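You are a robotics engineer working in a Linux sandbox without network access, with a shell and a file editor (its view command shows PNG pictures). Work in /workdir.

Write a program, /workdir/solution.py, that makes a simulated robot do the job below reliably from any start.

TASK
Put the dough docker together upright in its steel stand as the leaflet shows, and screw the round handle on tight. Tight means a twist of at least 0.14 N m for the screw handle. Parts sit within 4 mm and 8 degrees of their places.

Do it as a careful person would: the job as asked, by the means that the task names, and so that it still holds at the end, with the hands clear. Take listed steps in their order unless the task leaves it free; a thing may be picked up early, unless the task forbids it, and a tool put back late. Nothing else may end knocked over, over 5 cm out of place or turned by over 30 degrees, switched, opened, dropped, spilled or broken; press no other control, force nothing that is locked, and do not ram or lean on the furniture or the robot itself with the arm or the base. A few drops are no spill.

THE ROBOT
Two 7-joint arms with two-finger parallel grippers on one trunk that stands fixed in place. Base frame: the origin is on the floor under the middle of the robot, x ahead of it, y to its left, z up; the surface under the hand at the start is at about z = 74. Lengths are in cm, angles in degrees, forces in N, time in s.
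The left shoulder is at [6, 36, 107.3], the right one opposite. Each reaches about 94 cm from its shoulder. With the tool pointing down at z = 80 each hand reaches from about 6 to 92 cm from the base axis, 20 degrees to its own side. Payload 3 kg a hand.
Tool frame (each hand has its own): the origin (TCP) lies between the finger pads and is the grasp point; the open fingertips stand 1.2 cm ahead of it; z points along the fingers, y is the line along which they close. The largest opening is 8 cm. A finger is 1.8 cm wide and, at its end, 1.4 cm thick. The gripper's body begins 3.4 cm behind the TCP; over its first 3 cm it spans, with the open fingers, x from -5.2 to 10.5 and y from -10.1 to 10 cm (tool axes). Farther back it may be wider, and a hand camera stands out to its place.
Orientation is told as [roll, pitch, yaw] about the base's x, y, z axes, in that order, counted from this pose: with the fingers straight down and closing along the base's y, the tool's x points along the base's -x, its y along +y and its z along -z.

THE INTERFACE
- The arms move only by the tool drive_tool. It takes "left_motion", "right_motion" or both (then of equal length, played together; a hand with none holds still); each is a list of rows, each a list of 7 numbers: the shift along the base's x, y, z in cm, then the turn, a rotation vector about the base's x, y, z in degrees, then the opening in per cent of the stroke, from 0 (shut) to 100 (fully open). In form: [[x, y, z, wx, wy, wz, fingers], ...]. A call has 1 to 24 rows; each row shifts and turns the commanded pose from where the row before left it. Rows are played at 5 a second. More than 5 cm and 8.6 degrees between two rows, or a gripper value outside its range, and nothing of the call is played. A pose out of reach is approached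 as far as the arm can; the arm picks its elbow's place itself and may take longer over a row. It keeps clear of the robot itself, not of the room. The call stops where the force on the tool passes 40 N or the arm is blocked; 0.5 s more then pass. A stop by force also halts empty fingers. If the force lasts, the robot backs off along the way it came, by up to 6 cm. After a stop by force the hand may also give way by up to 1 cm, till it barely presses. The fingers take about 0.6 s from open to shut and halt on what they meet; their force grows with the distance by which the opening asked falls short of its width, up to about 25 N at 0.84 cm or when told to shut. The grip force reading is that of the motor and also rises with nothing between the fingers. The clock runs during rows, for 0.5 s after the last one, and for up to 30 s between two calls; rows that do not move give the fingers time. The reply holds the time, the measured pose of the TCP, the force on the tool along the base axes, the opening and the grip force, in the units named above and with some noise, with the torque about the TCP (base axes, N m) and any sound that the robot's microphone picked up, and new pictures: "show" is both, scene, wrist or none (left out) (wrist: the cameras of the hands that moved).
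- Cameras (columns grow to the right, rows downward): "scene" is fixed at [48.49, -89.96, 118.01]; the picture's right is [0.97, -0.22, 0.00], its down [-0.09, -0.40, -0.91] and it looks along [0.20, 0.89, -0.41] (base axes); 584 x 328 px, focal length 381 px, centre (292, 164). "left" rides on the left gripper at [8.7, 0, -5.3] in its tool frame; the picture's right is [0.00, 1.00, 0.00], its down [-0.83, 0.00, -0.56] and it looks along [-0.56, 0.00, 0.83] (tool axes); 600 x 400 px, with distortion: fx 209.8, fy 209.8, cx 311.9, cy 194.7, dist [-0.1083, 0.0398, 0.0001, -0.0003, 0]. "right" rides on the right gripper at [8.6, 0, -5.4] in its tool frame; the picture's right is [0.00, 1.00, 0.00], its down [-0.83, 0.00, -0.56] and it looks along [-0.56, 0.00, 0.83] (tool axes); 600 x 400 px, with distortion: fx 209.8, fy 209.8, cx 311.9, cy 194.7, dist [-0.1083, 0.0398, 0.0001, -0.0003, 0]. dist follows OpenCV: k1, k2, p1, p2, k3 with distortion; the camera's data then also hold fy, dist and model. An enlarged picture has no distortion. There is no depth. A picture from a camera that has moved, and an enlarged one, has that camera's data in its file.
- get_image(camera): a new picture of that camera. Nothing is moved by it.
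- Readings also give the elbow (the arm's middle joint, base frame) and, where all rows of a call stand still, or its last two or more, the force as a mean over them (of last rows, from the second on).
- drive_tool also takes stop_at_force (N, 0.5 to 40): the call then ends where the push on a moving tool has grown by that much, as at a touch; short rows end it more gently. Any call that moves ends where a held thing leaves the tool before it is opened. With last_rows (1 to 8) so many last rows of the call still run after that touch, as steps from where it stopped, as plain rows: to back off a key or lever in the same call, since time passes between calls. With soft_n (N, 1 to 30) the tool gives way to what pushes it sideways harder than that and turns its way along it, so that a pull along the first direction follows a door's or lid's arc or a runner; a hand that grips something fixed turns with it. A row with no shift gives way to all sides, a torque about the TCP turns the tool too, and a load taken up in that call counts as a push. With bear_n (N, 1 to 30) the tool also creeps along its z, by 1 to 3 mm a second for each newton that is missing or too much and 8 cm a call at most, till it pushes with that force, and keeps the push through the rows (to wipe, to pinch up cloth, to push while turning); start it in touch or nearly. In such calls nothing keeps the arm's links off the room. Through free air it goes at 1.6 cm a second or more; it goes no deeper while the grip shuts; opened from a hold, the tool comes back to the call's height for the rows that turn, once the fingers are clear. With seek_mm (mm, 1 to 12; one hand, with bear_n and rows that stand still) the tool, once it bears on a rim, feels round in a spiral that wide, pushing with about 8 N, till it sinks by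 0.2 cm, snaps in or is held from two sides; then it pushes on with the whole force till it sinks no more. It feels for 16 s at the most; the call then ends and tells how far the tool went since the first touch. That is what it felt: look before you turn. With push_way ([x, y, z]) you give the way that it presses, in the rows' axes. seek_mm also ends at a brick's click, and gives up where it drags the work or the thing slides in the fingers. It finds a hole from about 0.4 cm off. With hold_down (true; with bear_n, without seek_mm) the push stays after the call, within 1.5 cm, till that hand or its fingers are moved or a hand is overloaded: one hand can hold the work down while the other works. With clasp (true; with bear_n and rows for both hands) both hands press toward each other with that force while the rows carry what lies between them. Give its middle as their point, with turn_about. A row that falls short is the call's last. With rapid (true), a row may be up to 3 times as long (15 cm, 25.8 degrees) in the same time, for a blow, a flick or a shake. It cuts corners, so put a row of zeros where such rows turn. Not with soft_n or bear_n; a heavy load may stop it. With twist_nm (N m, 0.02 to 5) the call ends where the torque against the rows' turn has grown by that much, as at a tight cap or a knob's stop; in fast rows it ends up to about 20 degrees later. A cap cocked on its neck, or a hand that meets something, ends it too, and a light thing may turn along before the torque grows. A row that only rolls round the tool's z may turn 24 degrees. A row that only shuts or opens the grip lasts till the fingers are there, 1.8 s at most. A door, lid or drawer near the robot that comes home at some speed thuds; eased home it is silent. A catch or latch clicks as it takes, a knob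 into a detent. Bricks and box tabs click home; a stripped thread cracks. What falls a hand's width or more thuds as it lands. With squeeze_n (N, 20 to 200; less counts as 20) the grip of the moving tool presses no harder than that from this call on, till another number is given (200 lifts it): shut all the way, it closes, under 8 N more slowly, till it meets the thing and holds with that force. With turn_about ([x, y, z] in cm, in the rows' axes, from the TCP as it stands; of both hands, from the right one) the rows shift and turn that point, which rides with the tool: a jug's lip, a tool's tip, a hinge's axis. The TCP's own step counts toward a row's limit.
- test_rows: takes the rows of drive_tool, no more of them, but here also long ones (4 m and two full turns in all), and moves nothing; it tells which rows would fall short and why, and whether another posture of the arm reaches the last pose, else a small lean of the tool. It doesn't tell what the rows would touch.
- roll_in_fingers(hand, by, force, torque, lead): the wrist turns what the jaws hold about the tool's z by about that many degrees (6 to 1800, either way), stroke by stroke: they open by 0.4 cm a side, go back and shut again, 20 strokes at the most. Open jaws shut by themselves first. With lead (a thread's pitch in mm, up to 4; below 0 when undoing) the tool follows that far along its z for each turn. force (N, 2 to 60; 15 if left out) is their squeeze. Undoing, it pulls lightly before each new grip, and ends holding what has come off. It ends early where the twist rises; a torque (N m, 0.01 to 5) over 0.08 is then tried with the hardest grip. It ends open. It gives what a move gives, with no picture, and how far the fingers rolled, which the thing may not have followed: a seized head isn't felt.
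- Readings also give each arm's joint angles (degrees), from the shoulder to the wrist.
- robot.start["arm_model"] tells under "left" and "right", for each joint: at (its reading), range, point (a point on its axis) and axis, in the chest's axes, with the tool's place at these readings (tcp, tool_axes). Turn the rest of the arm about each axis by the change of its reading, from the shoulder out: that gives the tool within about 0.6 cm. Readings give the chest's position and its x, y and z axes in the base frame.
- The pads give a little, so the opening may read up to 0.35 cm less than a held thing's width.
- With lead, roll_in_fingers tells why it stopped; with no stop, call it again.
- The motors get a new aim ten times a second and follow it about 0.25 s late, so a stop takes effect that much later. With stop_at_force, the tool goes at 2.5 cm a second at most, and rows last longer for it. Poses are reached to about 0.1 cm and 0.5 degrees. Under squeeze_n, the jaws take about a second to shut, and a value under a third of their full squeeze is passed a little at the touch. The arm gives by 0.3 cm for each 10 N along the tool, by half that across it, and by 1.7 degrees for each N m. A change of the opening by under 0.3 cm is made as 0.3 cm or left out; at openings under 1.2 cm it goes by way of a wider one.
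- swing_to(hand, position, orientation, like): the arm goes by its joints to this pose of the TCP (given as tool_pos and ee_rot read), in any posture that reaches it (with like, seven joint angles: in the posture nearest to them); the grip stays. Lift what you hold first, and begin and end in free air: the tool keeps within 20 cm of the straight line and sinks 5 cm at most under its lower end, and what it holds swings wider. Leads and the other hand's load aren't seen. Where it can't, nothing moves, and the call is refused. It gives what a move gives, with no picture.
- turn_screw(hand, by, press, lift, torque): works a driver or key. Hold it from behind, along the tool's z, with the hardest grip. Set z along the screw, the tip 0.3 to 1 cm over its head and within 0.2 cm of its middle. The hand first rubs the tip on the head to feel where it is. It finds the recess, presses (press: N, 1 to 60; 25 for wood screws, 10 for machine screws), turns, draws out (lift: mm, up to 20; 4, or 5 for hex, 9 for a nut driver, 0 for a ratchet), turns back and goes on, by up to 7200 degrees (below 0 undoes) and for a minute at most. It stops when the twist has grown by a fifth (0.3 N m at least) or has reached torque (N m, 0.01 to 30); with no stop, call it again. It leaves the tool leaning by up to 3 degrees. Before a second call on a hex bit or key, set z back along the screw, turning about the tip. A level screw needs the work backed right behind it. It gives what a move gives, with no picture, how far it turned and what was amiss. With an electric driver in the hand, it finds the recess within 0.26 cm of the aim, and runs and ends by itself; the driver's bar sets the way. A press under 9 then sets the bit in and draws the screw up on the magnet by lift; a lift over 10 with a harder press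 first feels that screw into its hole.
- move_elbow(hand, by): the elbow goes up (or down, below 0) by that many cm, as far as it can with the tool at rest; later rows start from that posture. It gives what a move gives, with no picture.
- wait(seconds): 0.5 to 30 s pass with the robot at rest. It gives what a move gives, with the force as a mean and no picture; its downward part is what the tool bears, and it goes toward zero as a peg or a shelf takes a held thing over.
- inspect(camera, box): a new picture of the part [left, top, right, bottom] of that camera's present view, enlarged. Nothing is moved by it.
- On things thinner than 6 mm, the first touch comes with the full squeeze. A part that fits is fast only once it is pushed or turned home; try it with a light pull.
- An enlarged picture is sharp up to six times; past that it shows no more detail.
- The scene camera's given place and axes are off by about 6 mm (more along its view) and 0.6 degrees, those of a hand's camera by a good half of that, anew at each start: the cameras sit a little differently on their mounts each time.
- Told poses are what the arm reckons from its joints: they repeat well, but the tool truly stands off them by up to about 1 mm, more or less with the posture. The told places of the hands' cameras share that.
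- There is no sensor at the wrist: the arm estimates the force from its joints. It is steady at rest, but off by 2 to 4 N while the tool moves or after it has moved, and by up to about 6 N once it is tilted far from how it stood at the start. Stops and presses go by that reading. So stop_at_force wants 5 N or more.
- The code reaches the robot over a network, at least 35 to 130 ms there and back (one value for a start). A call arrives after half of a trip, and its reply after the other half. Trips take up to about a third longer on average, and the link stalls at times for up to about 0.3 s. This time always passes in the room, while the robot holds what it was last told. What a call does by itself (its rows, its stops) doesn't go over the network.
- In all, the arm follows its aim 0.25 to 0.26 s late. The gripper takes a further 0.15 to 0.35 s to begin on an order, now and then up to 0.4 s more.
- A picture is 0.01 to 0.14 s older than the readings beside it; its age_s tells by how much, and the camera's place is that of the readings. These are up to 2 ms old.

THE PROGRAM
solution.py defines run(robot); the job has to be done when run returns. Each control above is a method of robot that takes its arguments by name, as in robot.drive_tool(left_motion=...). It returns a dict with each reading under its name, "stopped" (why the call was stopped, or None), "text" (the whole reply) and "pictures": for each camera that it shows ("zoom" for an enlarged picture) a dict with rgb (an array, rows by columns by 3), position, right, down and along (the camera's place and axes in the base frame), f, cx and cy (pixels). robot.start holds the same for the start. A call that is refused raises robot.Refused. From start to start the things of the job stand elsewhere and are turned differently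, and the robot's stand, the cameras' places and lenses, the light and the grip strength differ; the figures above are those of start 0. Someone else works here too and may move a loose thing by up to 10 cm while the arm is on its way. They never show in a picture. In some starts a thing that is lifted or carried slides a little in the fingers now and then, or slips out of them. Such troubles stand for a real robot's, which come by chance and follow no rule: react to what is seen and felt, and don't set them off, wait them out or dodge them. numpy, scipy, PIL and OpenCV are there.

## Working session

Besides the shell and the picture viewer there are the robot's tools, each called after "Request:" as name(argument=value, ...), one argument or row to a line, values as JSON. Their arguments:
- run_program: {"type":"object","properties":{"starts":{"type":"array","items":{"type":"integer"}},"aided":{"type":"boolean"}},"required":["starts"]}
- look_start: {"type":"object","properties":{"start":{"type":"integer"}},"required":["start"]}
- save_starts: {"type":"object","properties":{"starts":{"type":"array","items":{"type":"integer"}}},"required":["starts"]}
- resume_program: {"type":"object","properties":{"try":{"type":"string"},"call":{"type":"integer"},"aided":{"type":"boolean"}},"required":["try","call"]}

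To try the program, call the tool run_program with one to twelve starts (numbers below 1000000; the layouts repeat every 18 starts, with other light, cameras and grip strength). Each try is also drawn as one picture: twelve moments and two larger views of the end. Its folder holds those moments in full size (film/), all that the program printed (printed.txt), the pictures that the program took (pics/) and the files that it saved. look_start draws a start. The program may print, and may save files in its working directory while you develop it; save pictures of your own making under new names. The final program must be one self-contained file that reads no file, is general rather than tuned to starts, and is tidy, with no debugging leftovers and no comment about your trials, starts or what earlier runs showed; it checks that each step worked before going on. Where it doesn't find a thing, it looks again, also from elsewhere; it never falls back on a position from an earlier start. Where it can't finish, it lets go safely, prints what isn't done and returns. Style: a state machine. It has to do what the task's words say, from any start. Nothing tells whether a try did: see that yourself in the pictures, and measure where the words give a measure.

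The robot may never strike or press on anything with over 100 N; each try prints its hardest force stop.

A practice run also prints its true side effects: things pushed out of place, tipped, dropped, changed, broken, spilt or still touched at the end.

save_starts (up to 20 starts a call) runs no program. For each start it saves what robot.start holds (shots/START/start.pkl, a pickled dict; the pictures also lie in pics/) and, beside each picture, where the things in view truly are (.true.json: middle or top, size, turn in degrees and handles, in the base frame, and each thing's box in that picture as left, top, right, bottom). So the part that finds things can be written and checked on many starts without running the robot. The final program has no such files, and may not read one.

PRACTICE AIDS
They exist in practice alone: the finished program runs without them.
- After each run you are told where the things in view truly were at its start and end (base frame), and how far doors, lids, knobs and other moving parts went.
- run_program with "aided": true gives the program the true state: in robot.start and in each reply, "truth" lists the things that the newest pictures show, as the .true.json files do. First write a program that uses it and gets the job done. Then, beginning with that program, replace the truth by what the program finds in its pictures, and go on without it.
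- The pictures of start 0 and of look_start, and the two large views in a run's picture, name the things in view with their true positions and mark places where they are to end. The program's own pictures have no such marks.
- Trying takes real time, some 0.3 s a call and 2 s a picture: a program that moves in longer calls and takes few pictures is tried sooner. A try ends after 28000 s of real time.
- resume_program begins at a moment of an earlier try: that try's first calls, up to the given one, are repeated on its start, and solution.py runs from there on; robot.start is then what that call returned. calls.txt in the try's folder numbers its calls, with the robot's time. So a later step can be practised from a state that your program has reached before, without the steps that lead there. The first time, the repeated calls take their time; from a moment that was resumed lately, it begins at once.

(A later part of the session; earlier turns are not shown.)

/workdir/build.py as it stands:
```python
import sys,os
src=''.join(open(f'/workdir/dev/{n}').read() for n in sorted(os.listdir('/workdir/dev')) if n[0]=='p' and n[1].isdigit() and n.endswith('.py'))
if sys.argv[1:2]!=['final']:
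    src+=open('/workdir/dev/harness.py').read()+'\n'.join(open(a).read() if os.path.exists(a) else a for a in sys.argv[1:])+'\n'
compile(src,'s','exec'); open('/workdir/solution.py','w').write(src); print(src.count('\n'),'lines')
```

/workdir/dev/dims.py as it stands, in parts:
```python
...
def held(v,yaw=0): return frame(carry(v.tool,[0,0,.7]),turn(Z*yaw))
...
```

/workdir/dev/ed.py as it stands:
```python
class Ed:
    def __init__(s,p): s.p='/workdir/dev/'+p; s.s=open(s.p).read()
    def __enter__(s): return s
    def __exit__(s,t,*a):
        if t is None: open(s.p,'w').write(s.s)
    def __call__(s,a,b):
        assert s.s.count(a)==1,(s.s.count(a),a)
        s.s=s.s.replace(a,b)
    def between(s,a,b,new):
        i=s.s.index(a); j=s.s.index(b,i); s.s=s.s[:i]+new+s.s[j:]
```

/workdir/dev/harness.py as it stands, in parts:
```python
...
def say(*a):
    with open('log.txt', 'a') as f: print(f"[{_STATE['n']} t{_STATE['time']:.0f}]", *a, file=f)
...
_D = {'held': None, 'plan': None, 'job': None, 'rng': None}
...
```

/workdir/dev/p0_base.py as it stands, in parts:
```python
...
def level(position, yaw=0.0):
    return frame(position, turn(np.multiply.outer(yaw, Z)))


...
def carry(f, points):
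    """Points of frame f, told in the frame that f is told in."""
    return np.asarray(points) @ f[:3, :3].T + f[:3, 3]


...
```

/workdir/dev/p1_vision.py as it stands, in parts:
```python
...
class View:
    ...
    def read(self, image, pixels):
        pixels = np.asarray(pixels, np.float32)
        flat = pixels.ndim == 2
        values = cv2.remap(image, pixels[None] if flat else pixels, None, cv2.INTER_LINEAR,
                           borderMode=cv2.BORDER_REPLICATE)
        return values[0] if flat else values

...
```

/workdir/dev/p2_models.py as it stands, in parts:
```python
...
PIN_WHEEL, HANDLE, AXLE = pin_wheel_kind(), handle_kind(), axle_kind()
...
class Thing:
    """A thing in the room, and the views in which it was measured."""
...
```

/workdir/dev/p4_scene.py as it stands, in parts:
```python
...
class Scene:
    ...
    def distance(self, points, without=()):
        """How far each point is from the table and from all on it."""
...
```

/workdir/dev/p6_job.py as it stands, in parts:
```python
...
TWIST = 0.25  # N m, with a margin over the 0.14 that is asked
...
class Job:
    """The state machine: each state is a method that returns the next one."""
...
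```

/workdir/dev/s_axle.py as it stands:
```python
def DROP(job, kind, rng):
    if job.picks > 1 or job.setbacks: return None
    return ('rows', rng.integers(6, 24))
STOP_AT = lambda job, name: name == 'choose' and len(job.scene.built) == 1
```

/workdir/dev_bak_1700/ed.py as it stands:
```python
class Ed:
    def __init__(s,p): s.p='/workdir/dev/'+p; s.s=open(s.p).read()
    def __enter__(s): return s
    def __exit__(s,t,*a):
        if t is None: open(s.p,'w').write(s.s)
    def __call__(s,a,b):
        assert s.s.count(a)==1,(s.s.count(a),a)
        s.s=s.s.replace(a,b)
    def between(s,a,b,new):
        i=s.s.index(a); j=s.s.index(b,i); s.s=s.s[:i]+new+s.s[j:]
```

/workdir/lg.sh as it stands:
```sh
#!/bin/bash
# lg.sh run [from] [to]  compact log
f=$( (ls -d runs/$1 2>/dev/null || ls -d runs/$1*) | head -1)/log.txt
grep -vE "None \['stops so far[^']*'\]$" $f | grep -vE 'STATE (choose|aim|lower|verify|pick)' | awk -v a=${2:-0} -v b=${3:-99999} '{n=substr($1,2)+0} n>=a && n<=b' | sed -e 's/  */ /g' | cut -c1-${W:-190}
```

```bash
cd /workdir && cat > /tmp/e.py <<'EOF'
exec(open('/workdir/dev/ed.py').read())
with Ed('p4_scene.py') as e:
    e('''                held = grasp.held
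                key =''','''                held = grasp.held
                if np.any(Thing(kind, held).distance(palm[:, :3]) < palm[:, 3]):
                    continue
                key =''')
    e('''                if grasp.cost + onward[key] < least and np.all(Thing(kind, held).distance(palm[:, :3]) > palm[:, 3]):
''','''                if grasp.cost + onward[key] < least:
''')
EOF
python3 /tmp/e.py && cat > dev/s_yaw.py <<'EOF'
_aim0 = Job.aim
def _aim1(job):
    if not _D.get('turned') and job.arm.held.kind is AXLE:
        _D['turned'] = a = float(_D['rng'].choice([-1, 1]) * _D['rng'].uniform(12, 90)); say('FALSE YAW', a)
        job.arm.held.place = job.arm.held.place @ level((0, 0, 0), a)
    return _aim0(job)
_aim1.__name__ = 'aim'; Job.aim = _aim1
STOP_AT = lambda job, name: (name == 'choose' and len(job.scene.built) == 1) or job.setbacks > 2
EOF
python3 build.py dev/s_yaw.py && export OMP_NUM_THREADS=1 OPENBLAS_NUM_THREADS=1 && cat dev/t9.py | head -30
```

```text
1919 lines
exec(open('/workdir/dev/ck.py').read())
import glob
LAY={}
for d in sorted(glob.glob('/workdir/runs/01[34]_*')):
    if os.path.exists(d+'/ck_9999.pkl'): LAY[int(d.split('start')[1])%18]=d
def full(s,n=10):
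    s.built=[]
    for k in ORDER[:n]: s.built.append(Thing(k,s.seat(k)))
def desc(s,p,without=()):
    t=time.time(); r=s.plan_pick(p,without); t=time.time()-t
    if not r.arm: return 'NONE'
    cost,a,held,pose,gap=r; fb=finger_balls(p.kind.width,gap); body=a.body(pose[None],fb); wo=[p,*without]
    rf,rr=s.room(body[:,:len(fb)],wo)[0],min(s.room(body[:,len(fb):]+[0,0,h,0],wo)[0] for h in (0,2,4,6,9))
    return f'{a.side[0]}{angle(-Z,held[:3,2]):.0f}'+('' if np.isfinite(s.plan_mount(a,p.kind,held)[0]) else '*')+('c' if gap<p.kind.width+.6 else 'n' if gap<p.kind.width+1 else '')+(f'[{rf:.2f},{rr:.2f}]' if rf<.2 or rr<.3 else '')+(f'${cost:.0f}' if cost>10 else '')+(f'({t:.0f}s)' if t>3 else '')
if __name__=='__main__':
  for L in ([int(a) for a in sys.argv[1:]] or sorted(LAY)):
    j=ck(LAY[L]+'/ck_9999.pkl'); s=j.scene; out=[]; t=time.time()
    for p in s.loose: p.place=s.settle(p,p.views)[0]; p.views=[]
    for kind in ORDER:
        p=min([p for p in s.loose if p.kind is kind],key=lambda p:apart(p.middle,s.stand.middle))
        d=desc(s,p); out.append(kind.name[:3]+':'+d+(str(p.middle[:2].round()) if d=='NONE' else ''))
        if d=='NONE' or s.plan_pick(p).cost>15:
            c0=s.plan_pick(p).cost
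            for o in sorted([o for o in s.loose if o is not p and apart(o.middle,p.middle)<20],key=lambda o:apart(o.middle,p.middle)):
                d=desc(s,p,[o])
                if s.plan_pick(p,[o]).cost<c0-1:
                    out.append(f'<move {o.kind.name}:{desc(s,o)} then {d}>'); o.place=level((50,-40,77.5)); break
        s.loose.remove(p); s.built.append(Thing(kind,s.seat(kind)))
    print(L,' '.join(out),f'{time.time()-t:.0f}s',flush=True)
```

Request:
run_program(
  starts=[18,20,21,26],
  aided=true,
)

```text
start 18: the program ran to its end; ended at 203 s after 157 calls; force stops 0; side effects: none; picture: runs/025_start18/film.png
truly, at the start (base frame, cm): docker axle middle [76.4, -26.9, 85.0], turned -92.0 degrees; guide wheel middle [57.4, -31.8, 75.6], turned 12.0 degrees; pin wheel middle [78.4, 15.0, 75.9], turned 12.0 degrees; spacer middle [77.9, -31.2, 75.7], turned 56.0 degrees; pin wheel middle [53.1, 22.6, 74.7], turned 158.0 degrees; spacer middle [77.2, -39.8, 75.7], turned 6.0 degrees; pin wheel middle [68.9, 12.9, 75.9], turned 16.0 degrees; spacer middle [80.9, -24.3, 75.7], turned 114.0 degrees; pin wheel middle [68.5, 22.2, 75.9], turned 51.0 degrees; guide wheel middle [48.5, -40.6, 74.5], turned -44.0 degrees; screw handle middle [63.0, -16.5, 75.2], turned -116.0 degrees; axle board middle [69.2, -32.2, 76.1], turned -92.0 degrees; pin wheel board middle [68.5, 15.5, 75.0], turned -90.0 degrees; docker stand middle [69.5, -8.5, 76.6], turned -90.0 degrees
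truly, at the end (base frame, cm): docker axle middle [69.5, -8.5, 84.8], turned -90.0 degrees; guide wheel middle [57.4, -31.8, 75.6], turned 12.0 degrees; pin wheel middle [78.4, 15.0, 75.9], turned 12.0 degrees; spacer middle [77.9, -31.2, 75.7], turned 56.0 degrees; pin wheel middle [53.1, 22.6, 74.7], turned 158.0 degrees; spacer middle [77.2, -39.8, 75.7], turned 6.0 degrees; pin wheel middle [68.9, 12.9, 75.9], turned 16.0 degrees; spacer middle [80.9, -24.3, 75.7], turned 114.0 degrees; pin wheel middle [68.5, 22.2, 75.9], turned 51.0 degrees; guide wheel middle [48.5, -40.6, 74.5], turned -44.0 degrees; screw handle middle [63.0, -16.5, 75.2], turned -116.0 degrees; docker stand middle [69.5, -8.5, 76.6], turned -90.0 degrees; pin wheel board middle [68.5, 15.5, 75.0], turned -90.0 degrees; docker leaflet middle [95.6, -8.1, 87.3], turned -89.0 degrees; sprinkles middle [48.5, 69.5, 77.3], turned 0.0 degrees; axle board middle [69.2, -32.2, 76.1], turned -92.0 degrees
Step 1: the axle is in place.

start 20: the program ran to its end; ended at 336 s after 310 calls; force stops 0; side effects: docker axle is still touched; picture: runs/025_start20/film.png
truly, at the start (base frame, cm): docker axle middle [70.4, -16.5, 85.0], turned -89.0 degrees; guide wheel middle [56.7, -11.8, 75.6], turned 81.0 degrees; pin wheel middle [61.4, 17.1, 75.9], turned 155.0 degrees; spacer middle [50.3, -17.8, 75.0], turned 74.0 degrees; pin wheel middle [55.0, 35.0, 75.7], turned -117.0 degrees; spacer middle [63.6, -24.1, 75.7], turned 166.0 degrees; pin wheel middle [72.4, 22.2, 75.9], turned -49.0 degrees; spacer middle [74.1, -13.1, 75.7], turned 5.0 degrees; pin wheel middle [70.5, 30.9, 75.9], turned 10.0 degrees; guide wheel middle [51.8, -27.7, 75.7], turned 26.0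 degrees; screw handle middle [72.3, -21.4, 76.4], turned 119.0 degrees; docker stand middle [64.5, 1.5, 76.6], turned -90.0 degrees; axle board middle [63.5, -22.1, 76.1], turned -89.0 degrees; pin wheel board middle [62.9, 25.2, 75.0], turned -84.0 degrees; docker leaflet middle [90.6, -0.5, 87.3], turned -89.0 degrees
truly, at the end (base frame, cm): docker axle middle [64.7, 1.8, 89.0], turned 171.0 degrees; guide wheel middle [56.7, -11.8, 75.6], turned 81.0 degrees; pin wheel middle [61.4, 17.1, 75.9], turned 155.0 degrees; spacer middle [50.3, -17.8, 75.0], turned 74.0 degrees; pin wheel middle [55.0, 35.0, 75.7], turned -117.0 degrees; spacer middle [63.6, -24.1, 75.7], turned 166.0 degrees; pin wheel middle [72.4, 22.2, 75.9], turned -49.0 degrees; spacer middle [74.1, -13.1, 75.7], turned 5.0 degrees; pin wheel middle [70.5, 30.9, 75.9], turned 10.0 degrees; guide wheel middle [51.8, -27.7, 75.7], turned 26.0 degrees; screw handle middle [72.3, -21.4, 76.4], turned 119.0 degrees; docker stand middle [64.5, 1.5, 76.6], turned -90.0 degrees; docker leaflet middle [90.6, -0.5, 87.3], turned -89.0 degrees; axle board middle [63.5, -22.1, 76.1], turned -89.0 degrees; pin wheel board middle [62.9, 25.2, 75.0], turned -84.0 degrees
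Setback: the axle does not find its way in.
Setback: the axle does not find its way in.
Setback: the axle does not find its way in.

start 21: the program ran to its end; ended at 326 s after 296 calls; force stops 0; side effects: docker axle is still touched; picture: runs/025_start21/film.png
truly, at the start (base frame, cm): docker axle middle [75.9, -28.3, 85.0], turned -92.0 degrees; guide wheel middle [79.3, -42.0, 75.7], turned 152.0 degrees; pin wheel middle [65.0, 10.2, 75.9], turned -43.0 degrees; spacer middle [64.4, -34.2, 75.7], turned -101.0 degrees; pin wheel middle [64.8, 30.7, 74.7], turned -124.0 degrees; spacer middle [80.0, -25.6, 75.7], turned 25.0 degrees; pin wheel middle [79.1, 11.5, 75.4], turned -161.0 degrees; spacer middle [71.3, -38.7, 75.7], turned -56.0 degrees; pin wheel middle [71.3, 21.7, 75.9], turned -89.0 degrees; guide wheel middle [59.5, -39.8, 75.7], turned -165.0 degrees; screw handle middle [71.1, -33.2, 76.4], turned 111.0 degrees; docker stand middle [69.5, -8.5, 76.6], turned -90.0 degrees; pin wheel board middle [67.4, 17.1, 75.0], turned -89.0 degrees; axle board middle [68.8, -33.6, 76.1], turned -92.0 degrees
truly, at the end (base frame, cm): docker axle middle [69.3, -8.4, 89.0], turned -80.0 degrees; guide wheel middle [79.3, -42.0, 75.7], turned 152.0 degrees; pin wheel middle [65.0, 10.2, 75.9], turned -43.0 degrees; spacer middle [64.4, -34.2, 75.7], turned -101.0 degrees; pin wheel middle [64.8, 30.7, 74.7], turned -124.0 degrees; spacer middle [80.0, -25.6, 75.7], turned 25.0 degrees; pin wheel middle [79.1, 11.5, 75.4], turned -161.0 degrees; spacer middle [71.3, -38.7, 75.7], turned -56.0 degrees; pin wheel middle [71.3, 21.7, 75.9], turned -89.0 degrees; guide wheel middle [59.5, -39.8, 75.7], turned -165.0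 degrees; screw handle middle [70.9, -33.3, 76.4], turned -162.0 degrees; docker stand middle [69.5, -8.5, 76.6], turned -90.0 degrees; docker leaflet middle [95.3, -11.2, 87.3], turned -93.0 degrees; axle board middle [68.8, -33.6, 76.1], turned -92.0 degrees; pin wheel board middle [67.4, 17.1, 75.0], turned -89.0 degrees; sprinkles middle [48.5, 69.5, 77.3], turned 0.0 degrees
Setback: the axle does not find its way in.
Setback: the axle does not find its way in.
Setback: the axle does not find its way in.

start 26: the program ran to its end; ended at 316 s after 293 calls; force stops 0; side effects: docker axle is still touched; picture: runs/025_start26/film.png
truly, at the start (base frame, cm): docker axle middle [70.5, -27.0, 85.0], turned -90.0 degrees; guide wheel middle [60.4, -23.1, 75.7], turned 174.0 degrees; pin wheel middle [56.9, 9.3, 75.9], turned -85.0 degrees; spacer middle [66.0, -42.1, 75.7], turned 28.0 degrees; pin wheel middle [54.8, 23.9, 75.9], turned -76.0 degrees; spacer middle [66.0, -31.4, 75.7], turned -90.0 degrees; pin wheel middle [70.4, 10.5, 75.9], turned 135.0 degrees; spacer middle [52.4, -31.8, 75.7], turned 53.0 degrees; pin wheel middle [67.9, 26.2, 75.5], turned 179.0 degrees; guide wheel middle [51.4, -39.0, 75.5], turned 45.0 degrees; screw handle middle [58.9, -33.6, 76.4], turned -152.0 degrees; docker stand middle [64.5, -8.5, 76.6], turned -90.0 degrees; axle board middle [63.5, -32.5, 76.1], turned -90.0 degrees; pin wheel board middle [62.4, 14.8, 75.0], turned -85.0 degrees; docker leaflet middle [91.3, -6.1, 87.3], turned -90.0 degrees
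truly, at the end (base frame, cm): docker axle middle [64.8, -8.5, 89.0], turned -19.0 degrees; guide wheel middle [60.4, -23.1, 75.7], turned 174.0 degrees; pin wheel middle [56.9, 9.3, 75.9], turned -85.0 degrees; spacer middle [66.0, -42.1, 75.7], turned 28.0 degrees; pin wheel middle [54.8, 23.9, 75.9], turned -76.0 degrees; spacer middle [66.0, -31.4, 75.7], turned -90.0 degrees; pin wheel middle [70.4, 10.5, 75.9], turned 135.0 degrees; spacer middle [52.4, -31.8, 75.7], turned 53.0 degrees; pin wheel middle [67.9, 26.2, 75.5], turned 179.0 degrees; guide wheel middle [51.4, -39.0, 75.5], turned 45.0 degrees; screw handle middle [58.9, -33.6, 76.4], turned -152.0 degrees; docker stand middle [64.5, -8.5, 76.6], turned -90.0 degrees; docker leaflet middle [91.3, -6.1, 87.3], turned -90.0 degrees; pin wheel board middle [62.4, 14.8, 75.0], turned -85.0 degrees; axle board middle [63.5, -32.5, 76.1], turned -90.0 degrees; sprinkles middle [43.5, 69.5, 77.3], turned 0.0 degrees
Setback: the axle does not find its way in.
Setback: the axle does not find its way in.
Setback: the axle does not find its way in.
```

```bash
cd /workdir && for s in 18 20 21 26; do echo == $s; W=300 ./lg.sh 025_start$s 90 | grep -E "FALSE|inhand|bear_n|SETB|\(0, 0\)|mouth" | sed -e "s/{'turn_about[^}]*}//" | head -14; done
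```

```text
== 18
[90 t110] FALSE YAW -51.521256556286104
[97 t117] inhand#14 axle [96] [ 0.03 -0.1 -2.64] moved [ 0.03 -0.09 0.04] [-0.65 -0.18 -1.32] scores [0.6 0.45 0.21 0.13 0.44 0.4 ] gap 0.97
[97 t117] mouth#15 [92, 95] [69.61 -8.42 73.88] axis [0. 0. 1.] tilt 0.0 yaw -0.1 score 0.65
[104 t125] probe axle (0, 0) sunk 0.36 of 4.69
[140 t159] probe axle (0, 0) sunk 0.35 of 4.69
[141 t161] drive_tool right  pos [69.53, -8.5, 96.07] [-1.3, 0.8, 89.8] F [-0.2, -1.3, -1.9] T [0.24, 0.05, -0.1] gap 0.97 | stopped in row 8 (right hand): the torque
[146 t166] probe axle (0, 0) sunk 0.39 of 4.69
[147 t170] drive_tool right  pos [69.95, -8.37, 95.5] [-0.6, 0.1, 2.8] F [0.1, -1.2, -3.4] T [0.12, 0.02, -0.02] gap 0.97 | stopped in row 17 (right hand): the torque 
[148 t192] drive_tool right {'bear_n': 5, 'seek_mm': 3, 'push_way': [0, 0, -1]} pos [70.05, -8.47, 91.82] [-0.5, 0.0, 1.7] F [-1.4, 1.1, 0.7] T [0.21, -0.05, 0.09] gap 0.97 | None ['the right tool went since the first touch: [0.13, -0.18, -0.06]']
== 20
[97 t119] FALSE YAW 33.73746982687729
[104 t125] inhand#17 axle [103] [-0.06 -0.01 -2.82] moved [-0.03 0. -0.04] [0.2 0.43 1.94] scores [0.66 0.66 0. 0.11 0.62 0.33] gap 0.96
[104 t125] mouth#18 [99, 102] [64.71 1.48 73.83] axis [-0. 0. 1.] tilt 0.0 yaw 0.0 score 0.65
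[111 t132] probe axle (0, 0) sunk 0.23 of 4.63
[150 t167] probe axle (0, 0) sunk 0.22 of 4.63
[151 t170] drive_tool right  pos [64.77, 1.33, 95.99] [-0.7, -1.3, 35.8] F [1.1, -0.1, -1.7] T [0.04, 0.18, -0.1] gap 0.96 | stopped in row 11 (right hand): the torq
[156 t176] probe axle (0, 0) sunk 0.22 of 4.63
[157 t180] drive_tool right  pos [64.93, 1.49, 95.98] [0.1, -0.3, -74.2] F [-1.1, 1.6, 2.9] T [0.1, -0.3, -0.08] gap 0.96 | None []
[157 t180] SETBACK the axle does not find its way in
[164 t187] inhand#19 axle [163] [-0.24 -0.03 -2.85] moved [-0.18 -0.03 -0.03] [-0.14 1.92 1.8 ] scores [0.69 0.68 0.12 0.16 0.64 0.12] gap 0.96
[164 t187] mouth#20 [160, 162] [64.7 1.48 73.81] axis [-0. 0. 1.] tilt 0.0 yaw 0.0 score 0.65
[170 t194] probe axle (0, 0) sunk 0.20 of 4.60
[215 t234] probe axle (0, 0) sunk 0.18 of 4.60
[216 t236] drive_tool right  pos [64.77, 1.5, 95.96] [-0.7, -2.6, 20.8] F [-1.0, -1.0, -1.4] T [0.04, 0.02, -0.11] gap 0.96 | stopped in row 6 (right hand): the torqu
== 21
[91 t115] FALSE YAW -44.98026651499833
[98 t122] inhand#13 axle [97] [ 0.06 -0.11 -2.7 ] moved [ 0.08 -0.1 -0.03] [-0.9 -0.38 -2.71] scores [0.56 0.37 0.13 0.17 0.56 0.43] gap 0.97
[98 t122] mouth#14 [93, 96] [69.6 -8.19 73.92] axis [ 0. -0. 1.] tilt 0.0 yaw 0.0 score 0.64
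[105 t129] probe axle (0, 0) sunk 0.38 of 4.77
[143 t163] probe axle (0, 0) sunk 0.42 of 4.77
[144 t165] drive_tool right  pos [69.38, -7.87, 96.07] [-1.0, 1.1, 70.8] F [0.8, -1.5, 0.9] T [0.4, 0.06, 0.08] gap 0.97 | stopped in row 4 (right hand): the torque 
[149 t169] probe axle (0, 0) sunk 0.39 of 4.77
[150 t174] drive_tool right  pos [69.47, -8.2, 96.05] [-1.2, 0.9, -34.8] F [-2.0, -0.9, 3.6] T [-0.04, 0.01, 0.07] gap 0.97 | None []
[150 t174] SETBACK the axle does not find its way in
[158 t183] inhand#15 axle [157] [ 0.01 -0.1 -2.63] moved [-0.06 0.01 0.07] [ 0.39 1.84 -1.46] scores [0.56 0.55 0.15 0.12 0.58 0.45] gap 0.97
[158 t183] mouth#16 [153, 156] [69.64 -8.21 73.9 ] axis [0. 0. 1.] tilt 0.0 yaw -0.1 score 0.64
[165 t191] probe axle (0, 0) sunk 0.35 of 4.64
[203 t225] probe axle (0, 0) sunk 0.34 of 4.64
[204 t226] drive_tool right  pos [69.62, -8.08, 96.07] [-0.5, -1.5, 62.9] F [-0.3, 0.5, -0.4] T [0.07, -0.02, 0.24] gap 0.97 | stopped in row 4 (right hand): the tor
== 26
[93 t112] inhand#12 axle [92] [ 0.24 0.03 -2.57] moved [0.28 0.03 0.13] [ 0.17 -1.6 -3.99] scores [0.59 0.6 0.13 0.13 0.59 0.46] gap 0.98
[93 t112] mouth#13 [89, 91] [64.61 -8.52 73.91] axis [0. 0. 1.] tilt 0.0 yaw 0.1 score 0.63
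[99 t118] probe axle (0, 0) sunk 0.41 of 4.71
[142 t158] probe axle (0, 0) sunk 0.48 of 4.71
[143 t159] drive_tool right  pos [64.77, -8.64, 96.05] [0.2, 1.2, -41.6] F [0.5, 0.0, -1.6] T [-0.13, 0.03, 0.04] gap 0.98 | stopped in row 5 (right hand): the torque
[148 t164] probe axle (0, 0) sunk 0.49 of 4.71
[149 t166] drive_tool right  pos [64.68, -8.71, 96.05] [0.3, 1.8, -83.6] F [2.0, 1.6, 2.8] T [0.03, -0.09, 0.09] gap 0.98 | None []
[149 t166] SETBACK the axle does not find its way in
[155 t171] inhand#14 axle [154] [ 0.21 0.02 -2.73] moved [-0.03 -0.01 -0.17] [-0.13 0.89 0.17] scores [0.78 0.78 0.2 0.08 0.74 0.48] gap 0.97
[155 t171] mouth#15 [151, 153] [64.56 -8.51 73.95] axis [-0. 0. 1.] tilt 0.0 yaw 0.1 score 0.65
[161 t178] probe axle (0, 0) sunk 0.39 of 4.78
[204 t217] probe axle (0, 0) sunk 0.44 of 4.78
[205 t219] drive_tool right  pos [64.7, -8.68, 95.99] [0.2, 0.3, -46.3] F [0.6, 0.6, -0.3] T [-0.12, 0.04, -0.03] gap 0.97 | stopped in row 3 (right hand): the torque
[208 t222] probe axle (0, 0) sunk 0.44 of 4.78
```

```bash
cd /workdir && cat > /tmp/e.py <<'EOF'
exec(open('/workdir/dev/ed.py').read())
with Ed('p6_job.py') as e:
    e('''                if kind is AXLE and not standing:
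                    self.measure_ends''','''                if kind is AXLE and self.scene.boards[0].distance(carry(place, Z * (AXLE.low + 1))) > -0.02:
                    self.measure_ends''')
    e('''"""Fit a fallen axle, which is too long for one sharp picture, in enlarged views of its two ends."""''',
      '''"""Fit the axle outside its holder, where it may be turned anyhow, in enlarged views of its two ends."""''')
    e('''np.arange(4, 93, 4)''','''np.arange(2, 41, 2)''')
    e('''[[0, 0, 0, 0, 0, 4 * sense, 0]]''','''[[0, 0, 0, 0, 0, 2 * sense, 0]]''')
    e(''', twist_nm=0.1)''',''', twist_nm=TWIST)''')
    e(''', by up to a quarter turn, so''',''' so''')
EOF
python3 /tmp/e.py && python3 build.py dev/s_axle.py
```

```text
1915 lines
```

Request:
run_program(
  starts=[19,21,22,23,25,27,29,31],
  aided=true,
)

```text
start 19: the program ran to its end; ended at 435 s after 357 calls; force stops 0; side effects: none; picture: runs/026_start19/film.png
truly, at the start (base frame, cm): docker axle middle [70.5, -22.0, 85.0], turned -90.0 degrees; guide wheel middle [53.4, -24.1, 75.7], turned 81.0 degrees; pin wheel middle [58.8, 10.9, 75.9], turned -139.0 degrees; spacer middle [61.2, -16.8, 75.2], turned -36.0 degrees; pin wheel middle [48.3, 26.1, 74.7], turned 23.0 degrees; spacer middle [61.7, -38.2, 75.1], turned -164.0 degrees; pin wheel middle [68.3, 10.7, 75.9], turned 136.0 degrees; spacer middle [77.9, -33.9, 74.5], turned 56.0 degrees; pin wheel middle [64.1, 23.8, 75.9], turned 146.0 degrees; guide wheel middle [55.1, -36.3, 75.7], turned 104.0 degrees; screw handle middle [64.8, -29.5, 76.4], turned -74.0 degrees; axle board middle [63.5, -27.5, 76.1], turned -90.0 degrees; pin wheel board middle [62.7, 19.8, 75.0], turned -90.0 degrees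; docker stand middle [64.5, -3.5, 76.6], turned -90.0 degrees; docker leaflet middle [90.9, -8.2, 87.3], turned -91.0 degrees
truly, at the end (base frame, cm): docker axle middle [64.5, -3.5, 84.8], turned 92.0 degrees; guide wheel middle [53.4, -24.1, 75.7], turned 81.0 degrees; pin wheel middle [58.8, 10.9, 75.9], turned -139.0 degrees; spacer middle [61.2, -16.8, 75.2], turned -36.0 degrees; pin wheel middle [48.3, 26.1, 74.7], turned 23.0 degrees; spacer middle [61.7, -38.2, 75.1], turned -164.0 degrees; pin wheel middle [68.3, 10.7, 75.9], turned 136.0 degrees; spacer middle [77.9, -33.9, 74.5], turned 56.0 degrees; pin wheel middle [64.1, 23.8, 75.9], turned 146.0 degrees; guide wheel middle [55.1, -36.3, 75.7], turned 104.0 degrees; screw handle middle [64.8, -29.5, 76.4], turned -74.0 degrees; docker stand middle [64.5, -3.5, 76.6], turned -90.0 degrees; pin wheel board middle [62.7, 19.8, 75.0], turned -90.0 degrees; docker leaflet middle [90.9, -8.2, 87.3], turned -91.0 degrees; axle board middle [63.5, -27.5, 76.1], turned -90.0 degrees
Setback: the axle slipped out of the fingers.
Setback: the axle is not where it was.
Setback: the axle is not where it was.
Step 1: the axle is in place.

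start 21: the program ran to its end; ended at 204 s after 169 calls; force stops 0; side effects: none; picture: runs/026_start21/film.png
truly, at the start (base frame, cm): docker axle middle [75.9, -28.3, 85.0], turned -92.0 degrees; guide wheel middle [79.3, -42.0, 75.7], turned 152.0 degrees; pin wheel middle [65.0, 10.2, 75.9], turned -43.0 degrees; spacer middle [64.4, -34.2, 75.7], turned -101.0 degrees; pin wheel middle [64.8, 30.7, 74.7], turned -124.0 degrees; spacer middle [80.0, -25.6, 75.7], turned 25.0 degrees; pin wheel middle [79.1, 11.5, 75.4], turned -161.0 degrees; spacer middle [71.3, -38.7, 75.7], turned -56.0 degrees; pin wheel middle [71.3, 21.7, 75.9], turned -89.0 degrees; guide wheel middle [59.5, -39.8, 75.7], turned -165.0 degrees; screw handle middle [71.1, -33.2, 76.4], turned 111.0 degrees; docker stand middle [69.5, -8.5, 76.6], turned -90.0 degrees; pin wheel board middle [67.4, 17.1, 75.0], turned -89.0 degrees; axle board middle [68.8, -33.6, 76.1], turned -92.0 degrees
truly, at the end (base frame, cm): docker axle middle [69.5, -8.5, 84.8], turned -90.0 degrees; guide wheel middle [79.3, -42.0, 75.7], turned 152.0 degrees; pin wheel middle [65.0, 10.2, 75.9], turned -43.0 degrees; spacer middle [64.4, -34.2, 75.7], turned -101.0 degrees; pin wheel middle [64.8, 30.7, 74.7], turned -124.0 degrees; spacer middle [80.0, -25.6, 75.7], turned 25.0 degrees; pin wheel middle [79.1, 11.5, 75.4], turned -161.0 degrees; spacer middle [71.3, -38.7, 75.7], turned -56.0 degrees; pin wheel middle [71.3, 21.7, 75.9], turned -89.0 degrees; guide wheel middle [59.5, -39.8, 75.7], turned -165.0 degrees; screw handle middle [70.9, -33.3, 76.4], turned -162.0 degrees; docker stand middle [69.5, -8.5, 76.6], turned -90.0 degrees; pin wheel board middle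 [67.4, 17.1, 75.0], turned -89.0 degrees; docker leaflet middle [95.3, -11.2, 87.3], turned -93.0 degrees; sprinkles middle [48.5, 69.5, 77.3], turned 0.0 degrees; axle board middle [68.8, -33.6, 76.1], turned -92.0 degrees
Setback: the axle slipped out of the fingers.
Step 1: the axle is in place.

start 22: the program ran to its end; ended at 265 s after 212 calls; force stops 0; side effects: none; picture: runs/026_start22/film.png
truly, at the start (base frame, cm): docker axle middle [70.5, -22.0, 85.0], turned -90.0 degrees; guide wheel middle [66.5, -37.2, 75.7], turned -178.0 degrees; pin wheel middle [57.5, 16.1, 75.9], turned -81.0 degrees; spacer middle [65.4, -21.0, 75.7], turned 59.0 degrees; pin wheel middle [48.3, 27.0, 74.7], turned 89.0 degrees; spacer middle [58.5, -22.8, 75.7], turned 105.0 degrees; pin wheel middle [74.0, 16.4, 75.9], turned 159.0 degrees; spacer middle [74.0, -35.5, 75.7], turned -21.0 degrees; pin wheel middle [63.1, 30.5, 75.9], turned -37.0 degrees; guide wheel middle [45.5, -31.6, 74.5], turned 164.0 degrees; screw handle middle [59.8, -33.2, 76.4], turned 36.0 degrees; axle board middle [63.5, -27.5, 76.1], turned -90.0 degrees; pin wheel board middle [62.6, 22.0, 75.0], turned -81.0 degrees; docker stand middle [64.5, -3.5, 76.6], turned -90.0 degrees
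truly, at the end (base frame, cm): docker axle middle [64.5, -3.5, 84.8], turned -89.0 degrees; guide wheel middle [66.5, -37.2, 75.7], turned -178.0 degrees; pin wheel middle [57.5, 16.1, 75.9], turned -81.0 degrees; spacer middle [65.4, -21.0, 75.7], turned 59.0 degrees; pin wheel middle [48.3, 27.0, 74.7], turned 89.0 degrees; spacer middle [58.5, -22.8, 75.7], turned 105.0 degrees; pin wheel middle [74.0, 16.4, 75.9], turned 159.0 degrees; spacer middle [74.0, -35.5, 75.7], turned -21.0 degrees; pin wheel middle [63.1, 30.5, 75.9], turned -37.0 degrees; guide wheel middle [45.5, -31.6, 74.5], turned 164.0 degrees; screw handle middle [60.0, -33.4, 76.4], turned -49.0 degrees; docker leaflet middle [90.0, 1.8, 87.3], turned -88.0 degrees; docker stand middle [64.5, -3.5, 76.6], turned -90.0 degrees; pin wheel board middle [62.6, 22.0, 75.0], turned -81.0 degrees; axle board middle [63.5, -27.5, 76.1], turned -90.0 degrees
Setback: the axle slipped out of the fingers.
Step 1: the axle is in place.

start 23: the program ran to its end; ended at 135 s after 108 calls; force stops 0; side effects: none; picture: runs/026_start23/film.png
truly, at the start (base frame, cm): docker axle middle [70.5, -27.0, 85.0], turned -90.0 degrees; guide wheel middle [51.4, -24.8, 75.5], turned -121.0 degrees; pin wheel middle [56.7, 5.7, 75.9], turned 8.0 degrees; spacer middle [63.0, -38.7, 75.7], turned -70.0 degrees; pin wheel middle [47.7, 18.2, 74.7], turned 66.0 degrees; spacer middle [67.4, -42.0, 75.7], turned 51.0 degrees; pin wheel middle [73.0, 10.0, 75.9], turned -180.0 degrees; spacer middle [74.7, -37.3, 75.7], turned -151.0 degrees; pin wheel middle [66.8, 23.0, 75.9], turned -54.0 degrees; guide wheel middle [52.6, -34.7, 75.7], turned 115.0 degrees; screw handle middle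 [54.9, -49.7, 75.2], turned -131.0 degrees; pin wheel board middle [63.5, 15.5, 75.0], turned -90.0 degrees; axle board middle [63.5, -32.5, 76.1], turned -90.0 degrees; docker stand middle [64.5, -8.5, 76.6], turned -90.0 degrees; docker leaflet middle [90.2, -6.5, 87.3], turned -91.0 degrees
truly, at the end (base frame, cm): docker axle middle [64.5, -8.5, 84.8], turned -90.0 degrees; guide wheel middle [51.4, -24.8, 75.5], turned -121.0 degrees; pin wheel middle [56.7, 5.7, 75.9], turned 8.0 degrees; spacer middle [63.0, -38.7, 75.7], turned -70.0 degrees; pin wheel middle [47.7, 18.2, 74.7], turned 66.0 degrees; spacer middle [67.4, -42.0, 75.7], turned 51.0 degrees; pin wheel middle [73.0, 10.0, 75.9], turned -180.0 degrees; spacer middle [74.7, -37.3, 75.7], turned -151.0 degrees; pin wheel middle [66.8, 23.0, 75.9], turned -54.0 degrees; guide wheel middle [52.6, -34.7, 75.7], turned 115.0 degrees; screw handle middle [54.9, -49.7, 75.2], turned -131.0 degrees; pin wheel board middle [63.5, 15.5, 75.0], turned -90.0 degrees; docker stand middle [64.5, -8.5, 76.6], turned -90.0 degrees; docker leaflet middle [90.2, -6.5, 87.3], turned -91.0 degrees; sprinkles middle [43.5, 69.5, 77.3], turned 0.0 degrees
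Setback: the axle slipped out of the fingers.
Step 1: the axle is in place.

start 25: the program ran to its end; ended at 129 s after 109 calls; force stops 0; side effects: none; picture: runs/026_start25/film.png
truly, at the start (base frame, cm): docker axle middle [75.5, -22.0, 85.0], turned -90.0 degrees; guide wheel middle [80.1, -37.6, 75.5], turned 84.0 degrees; pin wheel middle [60.6, 13.0, 75.9], turned -94.0 degrees; spacer middle [61.1, -26.8, 75.7], turned -106.0 degrees; pin wheel middle [58.8, 31.7, 75.4], turned -86.0 degrees; spacer middle [55.9, -29.0, 75.0], turned 159.0 degrees; pin wheel middle [77.9, 9.3, 75.4], turned -34.0 degrees; spacer middle [79.6, -20.8, 75.7], turned 176.0 degrees; pin wheel middle [74.2, 27.4, 75.9], turned -19.0 degrees; guide wheel middle [61.8, -34.4, 75.7], turned 8.0 degrees; screw handle middle [67.6, -29.1, 76.4], turned -70.0 degrees; pin wheel board middle [68.5, 20.5, 75.0], turned -90.0 degrees; axle board middle [68.5, -27.5, 76.1], turned -90.0 degrees; docker stand middle [69.5, -3.5, 76.6], turned -90.0 degrees
truly, at the end (base frame, cm): docker axle middle [69.5, -3.5, 84.8], turned -90.0 degrees; guide wheel middle [80.1, -37.6, 75.5], turned 84.0 degrees; pin wheel middle [60.6, 13.0, 75.9], turned -94.0 degrees; spacer middle [61.1, -26.8, 75.7], turned -106.0 degrees; pin wheel middle [58.8, 31.7, 75.4], turned -86.0 degrees; spacer middle [55.9, -29.0, 75.0], turned 159.0 degrees; pin wheel middle [77.9, 9.3, 75.4], turned -34.0 degrees; spacer middle [79.6, -20.8, 75.7], turned 176.0 degrees; pin wheel middle [74.2, 27.4, 75.9], turned -19.0 degrees; guide wheel middle [61.8, -34.4, 75.7], turned 8.0 degrees; screw handle middle [67.6, -29.1, 76.4], turned -70.0 degrees; docker stand middle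 [69.5, -3.5, 76.6], turned -90.0 degrees; pin wheel board middle [68.5, 20.5, 75.0], turned -90.0 degrees; docker leaflet middle [95.2, -4.9, 87.3], turned -91.0 degrees; axle board middle [68.5, -27.5, 76.1], turned -90.0 degrees
Setback: the axle slipped out of the fingers.
Step 1: the axle is in place.

start 27: the program ran to its end; ended at 407 s after 325 calls; force stops 0; side effects: none; picture: runs/026_start27/film.png
truly, at the start (base frame, cm): docker axle middle [75.1, -22.6, 85.0], turned -91.0 degrees; guide wheel middle [57.6, -24.7, 75.7], turned -110.0 degrees; pin wheel middle [60.2, 14.3, 75.9], turned -67.0 degrees; spacer middle [64.0, -28.0, 75.7], turned -24.0 degrees; pin wheel middle [63.9, 28.0, 75.9], turned -69.0 degrees; spacer middle [70.7, -35.8, 75.7], turned -108.0 degrees; pin wheel middle [72.3, 10.3, 75.1], turned -100.0 degrees; spacer middle [75.4, -16.9, 74.5], turned -148.0 degrees; pin wheel middle [79.8, 31.7, 75.1], turned -89.0 degrees; guide wheel middle [61.0, -36.3, 75.7], turned 149.0 degrees; screw handle middle [78.1, -31.3, 76.4], turned -107.0 degrees; pin wheel board middle [69.1, 21.4, 75.0], turned -81.0 degrees; axle board middle [68.0, -28.0, 76.1], turned -91.0 degrees; docker stand middle [69.5, -3.5, 76.6], turned -90.0 degrees
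truly, at the end (base frame, cm): docker axle middle [78.9, -5.3, 75.3], turned 112.0 degrees; guide wheel middle [57.6, -24.7, 75.7], turned -110.0 degrees; pin wheel middle [60.2, 14.3, 75.9], turned -67.0 degrees; spacer middle [64.0, -28.0, 75.7], turned -24.0 degrees; pin wheel middle [63.9, 28.0, 75.9], turned -69.0 degrees; spacer middle [70.7, -35.8, 75.7], turned -108.0 degrees; pin wheel middle [72.3, 10.3, 75.1], turned -100.0 degrees; spacer middle [75.7, -14.3, 74.5], turned 140.0 degrees; pin wheel middle [79.8, 31.7, 75.1], turned -89.0 degrees; guide wheel middle [61.0, -36.3, 75.7], turned 149.0 degrees; screw handle middle [77.9, -31.3, 76.4], turned 164.0 degrees; axle board middle [68.0, -28.0, 76.1], turned -91.0 degrees; pin wheel board middle [69.1, 21.4, 75.0], turned -81.0 degrees
Setback: the axle slipped out of the fingers.
Setback: no axle is in sight and within reach.
Setback: no axle is in sight and within reach.
Setback: no axle is in sight and within reach.
Setback: no axle is in sight and within reach.
Setback: no axle is in sight and within reach.
Setback: no axle is in sight and within reach.
Setback: no axle is in sight and within reach.
Setback: no axle is in sight and within reach.
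Setback: no axle is in sight and within reach.
Not done: axle, guide wheel, pin wheel, spacer, pin wheel, spacer, pin wheel, spacer, pin wheel, guide wheel, handle.

start 29: the program ran to its end; ended at 142 s after 117 calls; force stops 0; side effects: none; picture: runs/026_start29/film.png
truly, at the start (base frame, cm): docker axle middle [75.5, -22.0, 85.0], turned -90.0 degrees; guide wheel middle [78.2, -34.7, 75.7], turned -43.0 degrees; pin wheel middle [71.2, 30.1, 75.9], turned 141.0 degrees; spacer middle [83.3, -20.9, 74.5], turned -115.0 degrees; pin wheel middle [51.2, 19.4, 74.7], turned 156.0 degrees; spacer middle [75.2, -27.1, 75.7], turned 13.0 degrees; pin wheel middle [71.3, 10.0, 75.5], turned 39.0 degrees; spacer middle [70.6, -18.1, 75.7], turned 16.0 degrees; pin wheel middle [80.3, 28.8, 75.5], turned 9.0 degrees; guide wheel middle [56.6, -34.8, 75.6], turned 17.0 degrees; screw handle middle [70.1, -46.3, 75.2], turned -87.0 degrees; pin wheel board middle [69.4, 20.9, 75.0], turned -85.0 degrees
truly, at the end (base frame, cm): docker axle middle [69.5, -3.5, 84.8], turned -91.0 degrees; guide wheel middle [78.2, -34.7, 75.7], turned -43.0 degrees; pin wheel middle [71.2, 30.1, 75.9], turned 141.0 degrees; spacer middle [83.3, -20.9, 74.5], turned -115.0 degrees; pin wheel middle [51.2, 19.4, 74.7], turned 156.0 degrees; spacer middle [75.2, -27.1, 75.7], turned 13.0 degrees; pin wheel middle [71.3, 10.0, 75.5], turned 39.0 degrees; spacer middle [70.6, -18.1, 75.7], turned 16.0 degrees; pin wheel middle [80.3, 28.8, 75.5], turned 9.0 degrees; guide wheel middle [56.6, -34.8, 75.6], turned 17.0 degrees; screw handle middle [70.1, -46.3, 75.2], turned -87.0 degrees; docker stand middle [69.5, -3.5, 76.6], turned -90.0 degrees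; docker leaflet middle [94.9, -0.9, 87.3], turned -92.0 degrees; axle board middle [68.5, -27.5, 76.1], turned -90.0 degrees; pin wheel board middle [69.4, 20.9, 75.0], turned -85.0 degrees
Setback: the right arm was stopped: dropped.
Step 1: the axle is in place.

start 31: the program ran to its end; ended at 392 s after 344 calls; force stops 0; side effects: none; picture: runs/026_start31/film.png
truly, at the start (base frame, cm): docker axle middle [70.5, -17.0, 85.0], turned -90.0 degrees; guide wheel middle [57.3, -19.2, 75.7], turned 25.0 degrees; pin wheel middle [55.7, 18.2, 75.9], turned 98.0 degrees; spacer middle [63.6, -31.9, 75.7], turned 35.0 degrees; pin wheel middle [48.5, 35.4, 74.7], turned -145.0 degrees; spacer middle [64.8, -20.1, 75.7], turned 179.0 degrees; pin wheel middle [72.2, 27.0, 75.9], turned 8.0 degrees; spacer middle [71.6, -33.7, 75.0], turned 179.0 degrees; pin wheel middle [68.1, 36.6, 75.4], turned -158.0 degrees; guide wheel middle [51.3, -34.7, 75.1], turned 121.0 degrees; screw handle middle [66.4, -15.7, 76.4], turned -31.0 degrees; pin wheel board middle [62.1, 25.7, 75.0], turned -91.0 degrees; axle board middle [63.5, -22.5, 76.1], turned -90.0 degrees; docker stand middle [64.5, 1.5, 76.6], turned -90.0 degrees; docker leaflet middle [90.0, 1.5, 87.3], turned -90.0 degrees
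truly, at the end (base frame, cm): docker axle middle [64.5, 1.6, 84.8], turned -88.0 degrees; guide wheel middle [57.3, -19.2, 75.7], turned 25.0 degrees; pin wheel middle [55.7, 18.2, 75.9], turned 98.0 degrees; spacer middle [63.6, -31.9, 75.7], turned 35.0 degrees; pin wheel middle [48.5, 35.4, 74.7], turned -145.0 degrees; spacer middle [64.8, -20.1, 75.7], turned 179.0 degrees; pin wheel middle [72.2, 27.0, 75.9], turned 8.0 degrees; spacer middle [71.6, -33.7, 75.0], turned 179.0 degrees; pin wheel middle [68.1, 36.6, 75.4], turned -158.0 degrees; guide wheel middle [51.3, -34.7, 75.1], turned 121.0 degrees; screw handle middle [66.4, -15.7, 76.4], turned -31.0 degrees; docker leaflet middle [90.0, 1.5, 87.3], turned -90.0 degrees; docker stand middle [64.5, 1.5, 76.6], turned -90.0 degrees; pin wheel board middle [62.1, 25.7, 75.0], turned -91.0 degrees; axle board middle [63.5, -22.5, 76.1], turned -90.0 degrees
Setback: the axle slipped out of the fingers.
Setback: the axle does not find its way in.
Setback: the axle does not find its way in.
Step 1: the axle is in place.
```

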